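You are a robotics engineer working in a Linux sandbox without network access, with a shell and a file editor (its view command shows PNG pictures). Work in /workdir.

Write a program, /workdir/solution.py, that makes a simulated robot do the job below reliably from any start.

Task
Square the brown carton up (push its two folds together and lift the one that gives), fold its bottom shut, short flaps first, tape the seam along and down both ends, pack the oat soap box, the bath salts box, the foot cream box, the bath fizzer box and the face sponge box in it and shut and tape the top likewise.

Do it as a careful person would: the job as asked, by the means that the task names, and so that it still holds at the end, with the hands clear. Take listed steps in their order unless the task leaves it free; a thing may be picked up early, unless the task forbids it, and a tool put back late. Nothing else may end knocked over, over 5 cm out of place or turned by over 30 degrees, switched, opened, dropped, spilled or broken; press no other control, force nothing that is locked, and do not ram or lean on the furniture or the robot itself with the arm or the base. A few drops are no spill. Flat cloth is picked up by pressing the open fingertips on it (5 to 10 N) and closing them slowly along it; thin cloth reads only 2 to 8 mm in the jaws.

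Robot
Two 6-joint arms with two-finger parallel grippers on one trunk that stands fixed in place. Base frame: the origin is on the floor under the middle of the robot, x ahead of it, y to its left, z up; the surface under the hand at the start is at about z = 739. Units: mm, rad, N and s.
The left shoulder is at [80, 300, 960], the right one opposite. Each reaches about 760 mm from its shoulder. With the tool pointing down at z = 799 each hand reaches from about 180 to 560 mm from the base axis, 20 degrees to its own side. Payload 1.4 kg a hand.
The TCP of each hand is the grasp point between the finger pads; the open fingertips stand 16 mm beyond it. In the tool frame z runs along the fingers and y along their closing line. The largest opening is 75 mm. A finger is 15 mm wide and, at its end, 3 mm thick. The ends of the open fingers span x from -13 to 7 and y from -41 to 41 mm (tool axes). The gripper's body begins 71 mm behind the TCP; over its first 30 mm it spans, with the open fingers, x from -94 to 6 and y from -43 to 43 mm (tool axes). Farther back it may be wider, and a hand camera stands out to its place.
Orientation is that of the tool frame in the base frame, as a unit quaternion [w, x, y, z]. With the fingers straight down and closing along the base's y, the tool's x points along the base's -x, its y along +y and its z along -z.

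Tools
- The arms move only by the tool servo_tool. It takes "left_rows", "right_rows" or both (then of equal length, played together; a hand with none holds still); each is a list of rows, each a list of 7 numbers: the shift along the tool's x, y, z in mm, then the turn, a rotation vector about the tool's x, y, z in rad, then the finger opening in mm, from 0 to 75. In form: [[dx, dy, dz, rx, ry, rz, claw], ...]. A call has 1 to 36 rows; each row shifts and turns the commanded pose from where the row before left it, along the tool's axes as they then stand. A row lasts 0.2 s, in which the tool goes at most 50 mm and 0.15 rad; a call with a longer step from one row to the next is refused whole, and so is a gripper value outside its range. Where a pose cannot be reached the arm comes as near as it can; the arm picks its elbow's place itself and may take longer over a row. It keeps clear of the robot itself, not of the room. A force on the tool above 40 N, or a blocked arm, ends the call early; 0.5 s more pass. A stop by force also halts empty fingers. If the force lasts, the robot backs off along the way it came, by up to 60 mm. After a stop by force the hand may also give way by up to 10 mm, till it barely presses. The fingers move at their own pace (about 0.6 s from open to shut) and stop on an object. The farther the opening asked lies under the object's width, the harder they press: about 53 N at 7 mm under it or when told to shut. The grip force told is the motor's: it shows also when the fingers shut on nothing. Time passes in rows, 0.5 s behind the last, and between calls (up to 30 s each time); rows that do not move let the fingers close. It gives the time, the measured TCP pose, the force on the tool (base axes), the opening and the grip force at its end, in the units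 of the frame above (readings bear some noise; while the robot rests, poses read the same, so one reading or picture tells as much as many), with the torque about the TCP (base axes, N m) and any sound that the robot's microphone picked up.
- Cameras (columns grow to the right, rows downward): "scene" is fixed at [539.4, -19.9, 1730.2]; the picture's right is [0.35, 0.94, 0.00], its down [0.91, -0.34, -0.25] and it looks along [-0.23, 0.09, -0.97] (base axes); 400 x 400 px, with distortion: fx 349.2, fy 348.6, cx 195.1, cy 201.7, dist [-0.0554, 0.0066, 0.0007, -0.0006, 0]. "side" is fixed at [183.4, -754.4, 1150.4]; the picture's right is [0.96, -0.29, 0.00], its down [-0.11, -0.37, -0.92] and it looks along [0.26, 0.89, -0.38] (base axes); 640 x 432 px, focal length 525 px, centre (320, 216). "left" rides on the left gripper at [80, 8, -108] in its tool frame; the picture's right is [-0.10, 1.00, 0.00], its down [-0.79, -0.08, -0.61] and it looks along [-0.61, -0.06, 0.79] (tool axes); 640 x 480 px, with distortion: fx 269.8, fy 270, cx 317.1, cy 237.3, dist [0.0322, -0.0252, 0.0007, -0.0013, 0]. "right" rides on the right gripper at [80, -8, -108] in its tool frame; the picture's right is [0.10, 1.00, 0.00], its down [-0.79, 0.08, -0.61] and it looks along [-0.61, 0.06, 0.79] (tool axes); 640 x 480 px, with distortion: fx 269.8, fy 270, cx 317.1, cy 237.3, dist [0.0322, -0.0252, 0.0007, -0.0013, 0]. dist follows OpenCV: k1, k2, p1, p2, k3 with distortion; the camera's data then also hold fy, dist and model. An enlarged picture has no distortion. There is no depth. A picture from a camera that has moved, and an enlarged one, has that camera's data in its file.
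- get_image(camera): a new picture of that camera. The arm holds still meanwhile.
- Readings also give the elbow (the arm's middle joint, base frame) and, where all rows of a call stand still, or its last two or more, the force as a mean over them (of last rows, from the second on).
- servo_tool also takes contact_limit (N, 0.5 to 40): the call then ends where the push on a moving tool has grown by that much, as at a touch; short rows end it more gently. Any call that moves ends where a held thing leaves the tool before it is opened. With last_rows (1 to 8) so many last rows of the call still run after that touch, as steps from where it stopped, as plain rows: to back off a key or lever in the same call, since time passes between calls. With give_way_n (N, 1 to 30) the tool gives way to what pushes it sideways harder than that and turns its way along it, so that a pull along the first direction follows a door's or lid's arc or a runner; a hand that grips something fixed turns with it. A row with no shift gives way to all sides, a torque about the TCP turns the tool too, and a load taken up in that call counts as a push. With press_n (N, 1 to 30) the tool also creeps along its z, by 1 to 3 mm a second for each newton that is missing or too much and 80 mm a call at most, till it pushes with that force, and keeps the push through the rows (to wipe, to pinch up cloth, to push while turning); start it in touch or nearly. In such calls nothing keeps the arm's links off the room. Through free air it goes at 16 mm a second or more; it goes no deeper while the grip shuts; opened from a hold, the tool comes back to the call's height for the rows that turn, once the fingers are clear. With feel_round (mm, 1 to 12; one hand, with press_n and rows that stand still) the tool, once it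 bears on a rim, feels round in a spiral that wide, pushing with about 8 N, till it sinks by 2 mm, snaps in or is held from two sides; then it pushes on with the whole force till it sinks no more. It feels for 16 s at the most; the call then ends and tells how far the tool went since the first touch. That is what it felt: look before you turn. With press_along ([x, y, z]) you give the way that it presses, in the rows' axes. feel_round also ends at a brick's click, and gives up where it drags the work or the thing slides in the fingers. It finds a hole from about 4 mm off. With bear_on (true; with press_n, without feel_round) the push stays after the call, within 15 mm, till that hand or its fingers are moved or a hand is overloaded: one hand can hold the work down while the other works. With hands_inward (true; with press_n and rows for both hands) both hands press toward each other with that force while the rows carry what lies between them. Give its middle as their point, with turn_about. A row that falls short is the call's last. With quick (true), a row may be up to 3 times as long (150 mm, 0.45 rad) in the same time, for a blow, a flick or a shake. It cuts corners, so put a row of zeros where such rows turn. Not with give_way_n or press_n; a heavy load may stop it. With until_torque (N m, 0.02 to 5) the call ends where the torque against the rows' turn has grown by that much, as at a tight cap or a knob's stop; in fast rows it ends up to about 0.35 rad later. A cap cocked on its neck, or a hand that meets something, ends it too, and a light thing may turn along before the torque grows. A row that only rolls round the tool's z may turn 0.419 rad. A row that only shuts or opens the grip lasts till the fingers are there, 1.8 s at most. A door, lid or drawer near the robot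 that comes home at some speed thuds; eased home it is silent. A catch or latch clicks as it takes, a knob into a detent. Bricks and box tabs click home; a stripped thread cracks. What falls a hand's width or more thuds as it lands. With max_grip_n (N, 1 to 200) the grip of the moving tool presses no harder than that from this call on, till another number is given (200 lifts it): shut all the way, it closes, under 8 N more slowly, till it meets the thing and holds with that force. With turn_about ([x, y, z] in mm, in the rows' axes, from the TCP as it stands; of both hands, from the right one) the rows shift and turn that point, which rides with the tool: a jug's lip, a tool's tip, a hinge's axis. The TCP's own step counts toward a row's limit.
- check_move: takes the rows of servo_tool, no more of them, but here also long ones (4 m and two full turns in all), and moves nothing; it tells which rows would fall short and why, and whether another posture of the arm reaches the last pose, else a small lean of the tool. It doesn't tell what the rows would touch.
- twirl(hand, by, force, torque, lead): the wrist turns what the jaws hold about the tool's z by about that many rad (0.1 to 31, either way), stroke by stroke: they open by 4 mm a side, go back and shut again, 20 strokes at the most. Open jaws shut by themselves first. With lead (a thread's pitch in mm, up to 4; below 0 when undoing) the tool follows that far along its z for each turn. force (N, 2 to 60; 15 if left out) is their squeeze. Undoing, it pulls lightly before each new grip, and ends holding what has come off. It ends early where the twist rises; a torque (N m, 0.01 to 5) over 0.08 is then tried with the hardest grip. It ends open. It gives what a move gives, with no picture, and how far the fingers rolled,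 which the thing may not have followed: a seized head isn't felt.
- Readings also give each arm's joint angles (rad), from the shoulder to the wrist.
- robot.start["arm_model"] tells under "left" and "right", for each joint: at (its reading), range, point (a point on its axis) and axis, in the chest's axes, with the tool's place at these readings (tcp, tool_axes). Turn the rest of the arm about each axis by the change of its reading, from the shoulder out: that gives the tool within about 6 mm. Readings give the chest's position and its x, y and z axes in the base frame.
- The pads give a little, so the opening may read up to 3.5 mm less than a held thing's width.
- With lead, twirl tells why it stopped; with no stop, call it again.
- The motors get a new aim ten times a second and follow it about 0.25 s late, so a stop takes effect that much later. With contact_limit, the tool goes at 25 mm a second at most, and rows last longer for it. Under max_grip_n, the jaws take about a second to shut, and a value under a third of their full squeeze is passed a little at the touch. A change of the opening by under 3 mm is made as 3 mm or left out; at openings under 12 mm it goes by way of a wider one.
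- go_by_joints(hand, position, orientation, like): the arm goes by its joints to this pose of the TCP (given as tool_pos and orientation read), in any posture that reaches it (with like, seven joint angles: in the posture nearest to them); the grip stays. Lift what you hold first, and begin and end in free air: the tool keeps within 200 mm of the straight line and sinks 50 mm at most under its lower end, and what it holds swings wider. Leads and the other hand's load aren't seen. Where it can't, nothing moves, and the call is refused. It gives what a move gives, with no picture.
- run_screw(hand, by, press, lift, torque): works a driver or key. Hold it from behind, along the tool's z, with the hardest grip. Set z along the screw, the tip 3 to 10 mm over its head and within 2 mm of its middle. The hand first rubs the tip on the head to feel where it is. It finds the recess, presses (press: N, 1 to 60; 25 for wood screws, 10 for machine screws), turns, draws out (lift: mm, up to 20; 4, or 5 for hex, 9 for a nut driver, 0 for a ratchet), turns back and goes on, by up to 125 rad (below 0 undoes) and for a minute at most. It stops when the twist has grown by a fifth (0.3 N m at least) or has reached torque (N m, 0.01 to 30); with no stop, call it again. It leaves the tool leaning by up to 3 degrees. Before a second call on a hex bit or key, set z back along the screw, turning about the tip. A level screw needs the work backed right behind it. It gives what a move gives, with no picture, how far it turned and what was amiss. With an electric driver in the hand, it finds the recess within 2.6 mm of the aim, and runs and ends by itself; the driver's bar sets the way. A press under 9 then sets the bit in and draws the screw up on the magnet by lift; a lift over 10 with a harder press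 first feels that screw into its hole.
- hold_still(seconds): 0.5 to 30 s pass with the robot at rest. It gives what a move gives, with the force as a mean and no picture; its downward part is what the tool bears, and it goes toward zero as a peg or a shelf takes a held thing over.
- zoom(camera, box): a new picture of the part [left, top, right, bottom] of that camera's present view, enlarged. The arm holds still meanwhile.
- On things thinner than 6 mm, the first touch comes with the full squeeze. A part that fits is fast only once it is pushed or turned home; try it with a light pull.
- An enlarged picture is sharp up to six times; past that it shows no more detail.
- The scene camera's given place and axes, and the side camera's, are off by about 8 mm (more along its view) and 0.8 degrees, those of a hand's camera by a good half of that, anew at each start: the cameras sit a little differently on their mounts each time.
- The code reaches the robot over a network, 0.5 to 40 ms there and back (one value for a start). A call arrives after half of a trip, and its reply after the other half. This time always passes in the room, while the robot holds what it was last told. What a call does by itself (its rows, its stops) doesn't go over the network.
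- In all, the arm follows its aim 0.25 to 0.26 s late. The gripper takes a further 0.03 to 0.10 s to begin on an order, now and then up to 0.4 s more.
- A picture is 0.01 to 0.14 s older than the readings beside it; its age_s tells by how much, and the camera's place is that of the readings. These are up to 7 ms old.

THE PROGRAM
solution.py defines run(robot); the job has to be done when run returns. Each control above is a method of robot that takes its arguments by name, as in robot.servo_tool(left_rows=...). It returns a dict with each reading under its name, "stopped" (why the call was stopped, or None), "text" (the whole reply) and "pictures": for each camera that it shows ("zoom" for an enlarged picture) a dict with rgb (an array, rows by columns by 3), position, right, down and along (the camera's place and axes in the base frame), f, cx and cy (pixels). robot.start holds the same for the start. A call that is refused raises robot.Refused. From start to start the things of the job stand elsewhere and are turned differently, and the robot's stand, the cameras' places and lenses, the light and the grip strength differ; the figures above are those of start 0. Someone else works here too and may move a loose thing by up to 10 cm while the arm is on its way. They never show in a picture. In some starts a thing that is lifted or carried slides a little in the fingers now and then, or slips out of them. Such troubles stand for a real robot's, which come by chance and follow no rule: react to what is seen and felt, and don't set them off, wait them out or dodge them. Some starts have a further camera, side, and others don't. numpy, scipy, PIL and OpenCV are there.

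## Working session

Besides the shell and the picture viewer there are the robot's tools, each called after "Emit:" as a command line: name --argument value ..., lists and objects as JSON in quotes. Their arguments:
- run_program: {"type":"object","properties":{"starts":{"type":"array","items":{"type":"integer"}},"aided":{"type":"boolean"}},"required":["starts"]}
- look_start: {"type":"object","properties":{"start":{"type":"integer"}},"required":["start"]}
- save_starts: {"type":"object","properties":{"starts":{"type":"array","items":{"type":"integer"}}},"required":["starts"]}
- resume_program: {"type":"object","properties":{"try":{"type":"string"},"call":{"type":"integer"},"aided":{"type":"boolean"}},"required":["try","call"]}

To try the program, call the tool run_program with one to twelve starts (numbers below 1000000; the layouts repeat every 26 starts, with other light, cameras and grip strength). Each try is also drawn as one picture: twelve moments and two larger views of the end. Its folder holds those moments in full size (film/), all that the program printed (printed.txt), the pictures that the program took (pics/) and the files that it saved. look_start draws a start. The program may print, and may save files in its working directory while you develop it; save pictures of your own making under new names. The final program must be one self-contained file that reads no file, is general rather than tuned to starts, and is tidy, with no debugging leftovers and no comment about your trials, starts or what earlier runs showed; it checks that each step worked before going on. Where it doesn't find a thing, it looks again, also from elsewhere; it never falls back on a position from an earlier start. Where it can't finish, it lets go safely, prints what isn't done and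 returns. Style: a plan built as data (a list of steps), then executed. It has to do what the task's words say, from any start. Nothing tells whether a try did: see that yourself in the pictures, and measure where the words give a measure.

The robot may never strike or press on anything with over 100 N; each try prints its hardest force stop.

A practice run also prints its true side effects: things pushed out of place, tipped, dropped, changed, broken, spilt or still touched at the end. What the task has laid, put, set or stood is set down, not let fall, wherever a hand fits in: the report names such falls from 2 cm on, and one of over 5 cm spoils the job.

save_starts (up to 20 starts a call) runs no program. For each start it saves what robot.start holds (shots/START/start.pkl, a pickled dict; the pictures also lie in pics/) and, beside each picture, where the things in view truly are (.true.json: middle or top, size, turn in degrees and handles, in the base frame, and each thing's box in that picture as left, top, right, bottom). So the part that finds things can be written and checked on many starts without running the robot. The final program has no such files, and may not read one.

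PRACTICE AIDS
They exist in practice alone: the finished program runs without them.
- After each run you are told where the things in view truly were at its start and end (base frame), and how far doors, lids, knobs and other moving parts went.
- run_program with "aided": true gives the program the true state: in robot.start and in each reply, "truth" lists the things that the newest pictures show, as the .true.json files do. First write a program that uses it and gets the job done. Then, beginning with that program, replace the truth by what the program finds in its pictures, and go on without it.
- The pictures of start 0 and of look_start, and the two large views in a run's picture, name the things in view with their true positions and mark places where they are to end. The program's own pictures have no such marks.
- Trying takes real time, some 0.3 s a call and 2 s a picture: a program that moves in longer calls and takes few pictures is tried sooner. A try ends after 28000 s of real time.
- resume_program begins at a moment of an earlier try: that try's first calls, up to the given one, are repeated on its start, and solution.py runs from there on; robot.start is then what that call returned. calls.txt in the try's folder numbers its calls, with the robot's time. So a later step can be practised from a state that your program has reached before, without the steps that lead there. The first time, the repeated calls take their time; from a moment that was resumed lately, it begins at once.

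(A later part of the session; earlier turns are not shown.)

```bash
cd /workdir && wc -l src/*.py && cat src/a_geometry.py src/e_paths.py
```

```text
   207 src/a_geometry.py
   327 src/b_motion.py
   227 src/c_vision.py
   370 src/d_find.py
   241 src/e_paths.py
   251 src/f_bench.py
   634 src/g_job.py
  2257 total
import functools
import itertools
import math
import re
from collections import namedtuple

import cv2
import numpy as np
from scipy import ndimage, optimize
from scipy.spatial.transform import Rotation

# ---------------------------------------------------------------- geometry

EX, EY, UP = np.eye(3)
ZERO = np.zeros(3)
SIDE = {"left": 1, "right": -1}
OTHER = {"left": "right", "right": "left"}


class Failed(Exception):
    """A step did not reach its goal."""


def vec(*parts):
    return np.array(parts, float)


def norm(v):
    return np.sqrt(np.square(v).sum(-1))


def unit(v):
    v = np.asarray(v, float)
    return v / norm(v)[..., None]


def cos(degrees):
    return np.cos(np.radians(degrees))


def sin(degrees):
    return np.sin(np.radians(degrees))


def heading(v):
    return np.degrees(np.arctan2(v[1], v[0]))


def wrap(degrees, period=360):
    return (degrees + period / 2) % period - period / 2


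def turn(axis, degrees):
    return cv2.Rodrigues(unit(axis) * math.radians(degrees))[0]


def turn_vector(R):
    return Rotation.from_matrix(R).as_rotvec()


def axes(z, x):
    """The frame with this z whose x lies nearest to the given one."""
    z = unit(z)
    x = unit(x - z * np.dot(x, z))
    y = z[1] * x[2] - z[2] * x[1], z[2] * x[0] - z[0] * x[2], z[0] * x[1] - z[1] * x[0]
    return np.array([x, y, z]).T


class Pose:
    def __init__(self, p=ZERO, R=np.eye(3)):
        self.p, self.R = np.array(p, float), R

    def __matmul__(self, other):
        if isinstance(other, Pose):
            return Pose(self.p + self.R @ other.p, self.R @ other.R)
        return self.p + np.asarray(other, float) @ self.R.T

    def __add__(self, shift):
        return Pose(self.p + shift, self.R)

    def inverse(self):
        return Pose(-self.R.T @ self.p, self.R.T)

    def toward(self, other, share):
        step = Rotation.from_rotvec(turn_vector(self.R.T @ other.R) * share)
        return Pose(self.p + (other.p - self.p) * share, self.R @ step.as_matrix())

    def back(self, distance):
        return self + -distance * self.R[:, 2]


def apart(a, b):
    """How far two poses lie apart, with a degree counted as 2 mm."""
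    return norm(a.p - b.p) + 2 * np.degrees(norm(turn_vector(a.R.T @ b.R)))


Block = namedtuple("Block", "pose half")


def block_gap(balls, block):
    """Least distance from balls (..., n, 4) to a block."""
    d = np.abs((balls[..., :3] - block.pose.p) @ block.pose.R) - block.half
    return (norm(np.maximum(d, 0)) + np.minimum(d.max(-1), 0) - balls[..., 3]).min(-1)


def ball_gap(a, b):
    p, q = a[..., :3], b[..., :3]
    square = (p * p).sum(-1)[..., None] + (q * q).sum(-1)[..., None, :]
    square = square - 2 * p @ np.swapaxes(q, -1, -2)
    return (np.sqrt(np.abs(square)) - a[..., None, 3] - b[..., None, :, 3]).min((-1, -2))


# ---------------------------------------------------------------- arm model

SHOULDER = vec(60, 300, 960)
UPPER_ARM, FOREARM, WRIST_LINK, ELBOW_BEND = 264, 252.2, 74, 0.24
WRIST_TO_TCP = vec(44, 0, 166.3)
TIP = vec(0, 0, 16)
FINGERTIP_BALLS, LINK_BALLS = 6, 16
JOINT_LOW = vec(-2.58, -1.535, 0.035, -1.535, 0.035, -2.059)
JOINT_HIGH = vec(3.02, 2.059, 3.054, 1.535, 3.106, 2.059)
JOINT_STIFFNESS = vec(80, 80, 80, 10, 10, 10) * 1000
ROBOT_BLOCKS = [Block(Pose((60, 0, 862)), vec(130, 425, 41)),
                Block(Pose((0, 0, 1300)), vec(45, 45, 420))]


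def forward(hand, q):
    """Tool places, tool axes and link points for joint angles (..., 6)."""
    q = np.asarray(q, float)[..., None]
    s = -SIDE[hand]
    ahead = np.cos(q[..., 0, :]) * EX + s * np.sin(q[..., 0, :]) * EY
    across = np.cos(q[..., 0, :]) * EY - s * np.sin(q[..., 0, :]) * EX

    def along(angle):
        return ahead * np.cos(angle) + UP * np.sin(angle)

    a1 = np.pi / 2 - q[..., 1, :]
    a2 = a1 - q[..., 2, :] + ELBOW_BEND
    a3 = a2 - q[..., 3, :] - ELBOW_BEND
    shoulder = SHOULDER * (1, -s, 1) + 20 * ahead
    elbow = shoulder + UPPER_ARM * along(a1)
    pitch = elbow + FOREARM * along(a2)
    link, out = along(a3), along(a3 + np.pi / 2)
    wrist = pitch + WRIST_LINK * link
    yaw, roll = q[..., 4, :] - np.pi / 2, q[..., 5, :]
    z = link * np.cos(yaw) - s * across * np.sin(yaw)
    side = across * np.cos(yaw) + s * link * np.sin(yaw)
    x = -out * np.cos(roll) + s * side * np.sin(roll)
    y = side * np.cos(roll) + s * out * np.sin(roll)
    R = np.stack([x, y, z], -1)
    return wrist + R @ WRIST_TO_TCP, R, (shoulder, elbow, pitch, wrist, along(a2 + np.pi / 2), out)


def tool_pose(hand, q):
    return Pose(*forward(hand, q)[:2])


def joints(hand, pose):
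    """Joint angles for a tool pose, and a margin to the stretched and the folded arm."""
    s = -SIDE[hand]
    vx, vy, vz = (pose.p - pose.R @ WRIST_TO_TCP - SHOULDER * (1, -s, 1)).tolist()
    swing, radius = math.atan2(vy, vx), math.hypot(vx, vy)
    ahead, across, up = (turn(UP, -math.degrees(swing)) @ pose.R).tolist()
    a3 = math.atan2(up[2], ahead[2])
    a3 -= 2 * math.pi * (a3 > 2)
    out = [u * math.cos(a3) - a * math.sin(a3) for a, u in zip(ahead, up)]
    far, high = radius - 20 - WRIST_LINK * math.cos(a3), vz - WRIST_LINK * math.sin(a3)
    span = math.hypot(far, high)
    bend = math.acos((min(max(span, 20), 514) ** 2 - UPPER_ARM ** 2 - FOREARM ** 2) / (2 * UPPER_ARM * FOREARM))
    a1 = math.atan2(high, far) + math.atan2(FOREARM * math.sin(bend),
                                            UPPER_ARM + FOREARM * math.cos(bend))
    q = vec(s * swing, math.pi / 2 - a1, bend + ELBOW_BEND, a1 - bend - a3 - ELBOW_BEND,
            math.atan2(math.hypot(ahead[2], up[2]), s * across[2]), math.atan2(s * out[1], -out[0]))
    return q, min(512 - span, radius - 90) / 150


def joint_torque(hand, q, point, force):
    """Joint torques (N mm) that put out a force at a point given in the tool frame."""
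    p, R, _ = forward(hand, q + 1e-5 * np.eye(7, 6, -1))
    places = p + R @ point
    return (places[1:] - places[0]) @ force / 1e-5


@functools.lru_cache(maxsize=64)
def hand_balls(hand, grip):
    """Balls (x, y, z, radius) that fill the gripper, from its tips on, and its camera."""
    finger = [(0, 14, 2), (0, 6, 3), (-3, -4, 4), (-2, -15, 5), (-14, -15, 5), (-2, -30, 7),
              (-18, -30, 7), (-30, -32, 6), (-3, -46, 9), (-25, -46, 9), (-48, -48, 8),
              (-5, -62, 11), (-30, -62, 11), (-55, -62, 10), (-80, -63, 9)]
    balls = [(x, s * (grip / 2 + r), z, r) for x, z, r in finger for s in (-1, 1)]
    balls += [(-44, 0, z, 31) for z in (-100, -125, -150, -175)] + [(-85, 0, -105, 14)]
    balls += [(x, y, -84, 14) for x in (-82, -57, -32, -6) for y in (-30, 0, 30)]
    balls += [(x, SIDE[hand] * x / 10, 0.12 * x - 122, 7) for x in (0, 15, 30, 45, 60)]
    return np.array(balls + [(86, 8 * SIDE[hand], -116, 16)], float)


def arm_balls(hand, q, carried):
    """Balls of the whole arm at joint angles (n, 6), with those that the tool carries."""
    p, R, (shoulder, elbow, pitch, wrist, over, out) = forward(hand, q)
    links = [(shoulder + (elbow - shoulder) * t, 40) for t in np.linspace(0.3, 1, 5)]
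    links += [(elbow + (pitch - elbow) * t + 55 * (1 - t) * over, 36) for t in np.linspace(0, 1, 8)]
    links += [(wrist + 45 * out, 30), (wrist + 68 * out, 31),
              (pitch + (wrist - pitch) / 3 + 25 * out, 28)]
    centres = np.concatenate([p[:, None] + carried[:, :3] @ np.swapaxes(R, 1, 2),
                              np.stack([c for c, _ in links], 1)], 1)
    radii = np.concatenate([carried[:, 3], [r for _, r in links]])
    return np.dstack([centres, np.broadcast_to(radii, centres.shape[:2])])
from d_find import *

# ---------------------------------------------------------------- paths of the hands
# Each function gives {hand: [aims]}; the first aim of a path is clear of the work.


def tip_aim(frame, point, R, grip=0, force=ZERO, near=()):
    """An aim for the fingertips, with place, axes and force given in a frame."""
    return Aim(frame @ tip_at(vec(*point), R), grip, frame.R @ force, near)


def leaning(hand, point, lean):
    """Tool axes that point down and lean away from the hand's shoulder."""
    return turn(UP, heading(point - SHOULDER * (1, SIDE[hand], 1))) @ turn(EY, -lean) @ DOWN


def sliding(body, course, hand, point, out, force, roll, lean, tilt):
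    """One of two fingertips that lead a body through some poses; it bears on a point of a side."""
    def aim(at, gap, lift, push):
        normal = at.R @ out
        R = turn(np.cross(UP, normal) + 1e-9, tilt) @ leaning(hand, at @ point, lean) @ turn(UP, roll)
        near = [body._replace(pose=at @ course[0].inverse() @ body.pose)]
        return Aim(tip_at(at @ point + gap * normal + lift * UP, R), 0, -push * normal, near)

    steps = [(course[0], 30, 50, 0), (course[0], 12, 0, 0), *((at, 0, 0, force) for at in course)]
    return {hand: [aim(*step) for step in steps + [(course[-1], 12, 0, 0), (course[-1], 30, 50, 0)]]}


def squaring(carton, hand, along, lean, ahead, crease=9):
    """Down beside both folds, into them, up with the right one, and on till the carton is square.

    While it is flat, one right fingertip stands on the table and the other is as high as the crease;
    once it has opened, the right fingers straddle the fold and open with it. The left ones slide up
    to their fold nearly upright, as a leaning tip would dig in, and then lean away from the rising wall.
    """
    table, start = carton.flat @ Pose((8 * carton.is_flat - 75, along, -7)), 90 - carton.skew
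    first, down = (19, -4 * UP) if carton.is_flat else (5, ZERO)

    def aim(s, point, force=ZERO, angle=0):
        slant = np.interp(angle, (35, 70), (10, lean)) if s > 0 else -lean
        R = axes(vec(sin(slant), ahead + angle / 400, -cos(slant)), -EY)
        wide = crease / sin(lean) - 4 if carton.is_flat else np.interp(max(angle, start), (35, 50, 90), (34, 39, 56))
        grip = round(wide) * (s < 0)
        beside = vec(cos(lean), 0, -sin(lean)) if carton.is_flat else vec(-cos(lean), 0, 0.2 - sin(lean))
        return tip_aim(table, point + grip / 2 * beside, R, grip, force)

    def corner(angle):
        return vec(112 + 150 * cos(angle), 0, 4 + 150 * sin(angle))

    def squeeze(angle):
        return np.interp(angle, (30, 50, 70, 90), (first, 8, 5.5, 4.5)) * unit(corner(angle) + (110, 0, -4))

    fold, other, push = vec(-113, 0, 2), corner(start) + (1, 0, -2), squeeze(start)
    angles = np.maximum((10, 22, 35, 50, 70, 90), start)
    if hand == "left":
        return [aim(1, fold + (-20, 0, 70)), aim(1, fold - 17 * EX, -3 * UP), aim(1, fold, vec(5, 0, -2)),
                aim(1, fold, push * EX - 3 * UP), *(aim(1, fold, squeeze(a) * EX - 2 * UP, a) for a in angles)]
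    return [aim(-1, other + (12, 0, 70)), aim(-1, other - down + vec(16, 0, 4) * (not carton.is_flat), down),
            aim(-1, other - down, down - 2 * unit(push)), aim(-1, other - down, down - push),
            *(aim(-1, corner(a), -squeeze(a), a) for a in angles)]


def overbending(flat, square):
    """Press the raised corner on, far past square, so that the creases set."""
    def aim(angle, down, left, lift=0):
        shift = flat.R @ (150 * cos(angle), 0, 150 * sin(angle) - 150 + lift)
        return Aim(square + shift, None, -flat.R @ (left, 0, down))

    return {"right": [aim(92, 15, 3), aim(105, 14, 2), aim(120, 10, 2), aim(136, 9, 2.5, 5),
                      *(aim(angle, 0, 0, 8) for angle in (135, 120, 105, 90)), aim(80, 0, 0, 60)]}


def flap_grasp(carton, side, bend, swing, flip):
    """The tool pose that holds a long flap by its faces."""
    flap = carton @ Pose((0, 77 * side, 51), turn(EX, side * bend))
    z = turn(EY, swing) @ -UP
    return flap @ Pose(62 * UP, axes(z, flip * np.cross(z, EY)))


def standing(first, last, hand, swing, flip, stages=6):
    """Take the upper long flap of the lying carton and tip it up about its far foot edge."""
    def aim(pose, bend, grip):
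        return Aim(flap_grasp(pose, -1, bend, swing, flip), grip)

    before = aim(first + -15 * UP, -22, 70)._replace(near=Carton(first + -15 * UP, (0, 0, 0, -22)).panels()[4:8])
    edge = Pose((0, 79, -BRIM))
    path = [Aim(before.pose + first.R @ (0, -17, 42), 70), before, aim(first, -22, 20), aim(first, -22, 0)]
    for t in np.linspace(0, 1, stages + 1)[1:]:
        place = (first @ edge).toward(last @ edge, min(1, 1.5 * t)).p
        path.append(aim(Pose(place, first.toward(last, t).R) @ edge.inverse(), max(-22, 44 * t - 44), 0))
    return {hand: path + [Aim(path[-1].pose.back(55), 40)]}


def short_folding(carton, hand, ahead, twist):
    """The slanted back of the fingers starts a short flap; their tips then press it far in."""
    s, path, near = SIDE[hand], [], Carton(carton.pose).panels()[5:8:2]
    begun = carton.flaps[1 - s] if carton.flaps[1 - s] > 25 else -30
    for angle in np.maximum((-10, 0, 15, 30, 45, 60, 80, 100, 120, 140), begun + 20):
        lean = np.interp(angle, (12, 62), (5 - abs(twist) / 10, 36))
        z = np.tan(np.radians([-s * lean, -np.interp(angle, (30, 100), (ahead, 0)), -45]))
        R = turn(UP, twist) @ axes(z, s * EX)
        hinge, back = vec(110 * s, 0, -4), R @ (-sin(42), 0, -cos(42))
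        out, normal = vec(-s * sin(angle), 0, cos(angle)), vec(s * cos(angle), 0, sin(angle))
        point = hinge + np.interp(angle, (30, 60), (47, 55)) * out + 2 * normal
        if back @ normal < 0:
            point = hinge + 75 * out + 2 * normal - np.interp(angle, (0, 15), (27, 31)) * back
            normal = unit((s * back[2], 0, -s * back[0]))
        force = normal * np.clip(angle / 4.5, 0, 6) + UP * np.interp(angle, (0, 15, 45, 90), (0, 5, 4, 0))
        path.append(tip_aim(carton.top, point + 4 * normal, R, 0, -force, near))
    return {hand: [Aim(path[0].pose + carton.pose.R @ (40 * s, 0, 25), 0)] + path}


def ridge(R):
    """The edge of the shut fingers that faces -x: its angle from upright, and its run in y for each mm of that slope."""
    corners = np.array([(x, y, -87) for x in (-78, 6) for y in (-18, 18)]) @ R.T
    return max((heading((z, -x)), y / math.hypot(x, z)) for x, y, z in corners)


ROOFS = [(R, *ridge(R)) for R in TURNS if 56 < ridge(R)[0] < 68 and abs(ridge(R)[1]) < 1.5]


def long_folding(carton, side, along, hand, roof):
    """Fold one long flap in under the sloping side of the fingers, which keep clear of the other."""
    R, slope, run = roof
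    hinge = carton.top @ level(along, 77 * side, 0, 90 * side)
    other = carton.top @ Pose((0, -77 * side, 0), turn(EX, -side * carton.flaps[2 + side])) @ Pose(37 * UP)
    near = [Block(other, vec(110, 2, 38)), Block(carton.pose, vec(114, 79, 47))]

    def aim(angle, force):
        out, face = vec(-sin(angle), 0, cos(angle)), max(angle, slope)
        point, normal = 45 * out, vec(cos(face), 0, sin(face))
        if angle < slope:
            point = 75 * out + np.interp(angle, (0, 55), (20, 30)) * vec(sin(slope), 0, -cos(slope))
        return tip_aim(hinge, point + 5 * normal - 22 * run * EY, R, 0, -force * unit(normal + 0.7 * UP),
                       near if angle < 80 else near[:1])

    path = [aim(*step) for step in ((0, 0), (15, 10), (35, 9), (55, 7), (70, 9), (88, 13), (60, 0))]
    return {hand: [Aim(path[0].pose + 60 * UP, 0), *path, Aim(path[-1].pose + hinge.R @ (25, 0, 70), 0)]}


def holding(carton, lean):
    """One open finger on each long flap presses both shut."""
    top, middle = carton.top, 37.5 * (sin(carton.flaps[3]) - sin(carton.flaps[1]))
    R = axes(vec(-sin(lean), 0, -cos(lean)), EX)
    course = ((1, 100, 75, 0), (1, 66, 75, 0), (1, 45, 75, 3), (0.5, 25, 65, 8), (0, 4, 50, 17))
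    return {"left": [tip_aim(top, (55, share * middle, z), R, grip, -force * UP)
                     for share, z, grip, force in course]}


def steadying(top, R, along):
    """The left fingertips press on the far edge of the shut carton, beside the gun's way."""
    near = [Block(top @ Pose(-51 * UP), vec(114, 79, 52))]
    course = (((along, -105, 50), 0), ((along, -56, 20), 0), ((along, -56, 5), 15))
    return {"left": [tip_aim(top, point, R, 0, -force * UP, near) for point, force in course]}


GUN_BALLS = np.array([(0, 0, z, 13) for z in (-18, 0, 18)] + [(-12, 22, z, 10) for z in (-18, 18)]
                     + [(HUB[0] + 29 * cos(a), HUB[1] + 29 * sin(a), 0, 28) for a in range(0, 360, 45)]
                     + [(-45, 12, 0, 26)] + [(x, HANDLE[1], 0, 17) for x in range(-170, -290, -28)], float)


def gun_grasp(lean, flip):
    return Pose((-202 - 9 * flip, HANDLE[1], 0), axes(vec(sin(lean), 0, -cos(lean)), -flip * EX))


TAPING_GRASP = gun_grasp(8, -1)


Stroke = namedtuple("Stroke", "first last normal")
Stroke.__doc__ = "A run of the roller's middle between two (x, z, lean of the gun) over a face of the carton."
STRIP = [Stroke((-126, -48, 5), (-126, -6, 5), -EX), Stroke((-102, 15, 5), (-10, 15, 5), UP),
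         Stroke((-18, 15, 5), (103, 15, 56), UP), Stroke((126, -12, 56), (126, -48, 56), EX)]
READY, TEAR = vec(-156, -54, 5), vec(150, 45, 56)


def gun_aim(top, place, grasp=TAPING_GRASP, force=ZERO):
    x, z, lean = place
    gun = Pose((x, 0, z), axes(EY, vec(-sin(lean), 0, -cos(lean))))
    return Aim(top @ gun @ grasp, 0, top.R @ force)


Slot = namedtuple("Slot", "side under gap depth")
Slot.__doc__ = """Where a box goes: toward which long wall, and on which other box;
how far over that it is let go, and how far down its sides the fingers reach."""
SLOTS = {"bath salts box": Slot(-1, None, 10, 26), "oat soap box": Slot(1, None, 12, 21),
         "foot cream box": Slot(0, None, 14, 16), "face sponge box": Slot(-1, "bath salts box", 7, 19),
         "bath fizzer box": Slot(1, "oat soap box", 7, 24)}
FLOOR, BRIM = -45, 126
PACKER = "left"
GENTLY = 28


def facings(half):
    """The turns of the tool over a box in which the jaws span it."""
    return [yaw for yaw in (0, 180, 90, 270) if half[0 if yaw % 180 else 1] < 30]


def gift_grasp(half, slot, facing, tilt, cant=0, twist=0):
    """The tool pose on a box, tilted about the jaws' line, which may be canted and twisted."""
    R = turn(UP, twist) @ turn(EX, cant) @ turn(EY, tilt) @ axes(-UP, EX)
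    along, depth = (-1.4 * tilt, slot.depth) if abs(tilt) < 10 and not cant else ((8 + abs(twist) / 3) * sin(tilt), half[2] + 1)
    return level(0, 0, 0, facing) @ tip_at(vec(along, 0, half[2] - depth), R)


def squared(grasp):
    """A grasp after the shutting jaws have turned the thing square to them."""
    line = grasp.R[:, 1]
    return Pose(ZERO, Rotation.from_rotvec(np.cross(line, np.round(0.7 * line))).as_matrix()) @ grasp


def load(name, half, grasp):
    """The load that the tape gun is, or a box of this half size."""
    thing = grasp.inverse()
    if name in GIFTS:
        corners = thing @ np.array(list(itertools.product(*zip(8 - half, half - 8))))
        return Load((name,), grasp, np.column_stack([corners, np.full(8, 10)]), 1, thing.p, TIP)
    balls = np.column_stack([thing @ GUN_BALLS[:, :3], GUN_BALLS[:, 3]])
    return Load((name, "handle"), grasp, balls, 4.6, thing @ (-125, 45, -3), thing.p)


def entering(carton, pose, hang, entry):
    """Down between the flaps to a tool pose in the carton; over them the tool leans outward by entry."""
    near = [Block(at, half + (2, 3, 0)) for at, half in carton.panels()[:8]]

    def aim(z, inward, lean):
        at = carton.pose @ (pose + (0, -inward * pose.p[1], z - pose.p[2]))
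        return Aim(Pose(at.p, leaning(PACKER, at.p, lean) @ leaning(PACKER, at.p, 0).T @ at.R), 0, ZERO, near)

    return {PACKER: [aim(BRIM + hang + 22, 0.3, entry), aim(BRIM - 5, 0.3, 0.6 * entry),
                     aim(BRIM - 55, 0.3, 0.15 * entry), aim(pose.p[2] + 28, 0, 0), aim(pose.p[2], 0, 0)]}


def placing(carton, half, slot, base, lean, tilt, yaw, entry):
    box = Pose((0, slot.side * (24 + 1.15 * lean), FLOOR + base + slot.gap + half[2]),
               turn(EX, slot.side * lean) @ turn(UP, yaw))
    return entering(carton, box @ gift_grasp(half, slot, 0, tilt), 2 * half[2] + half[0] * sin(entry), entry)


def spreading(carton, across, yaw, entry):
    """The shut fingers go down between the two outer boxes."""
    return entering(carton, tip_at(vec(0, across, FLOOR + 23), turn(UP, yaw) @ DOWN), 20, entry)
```

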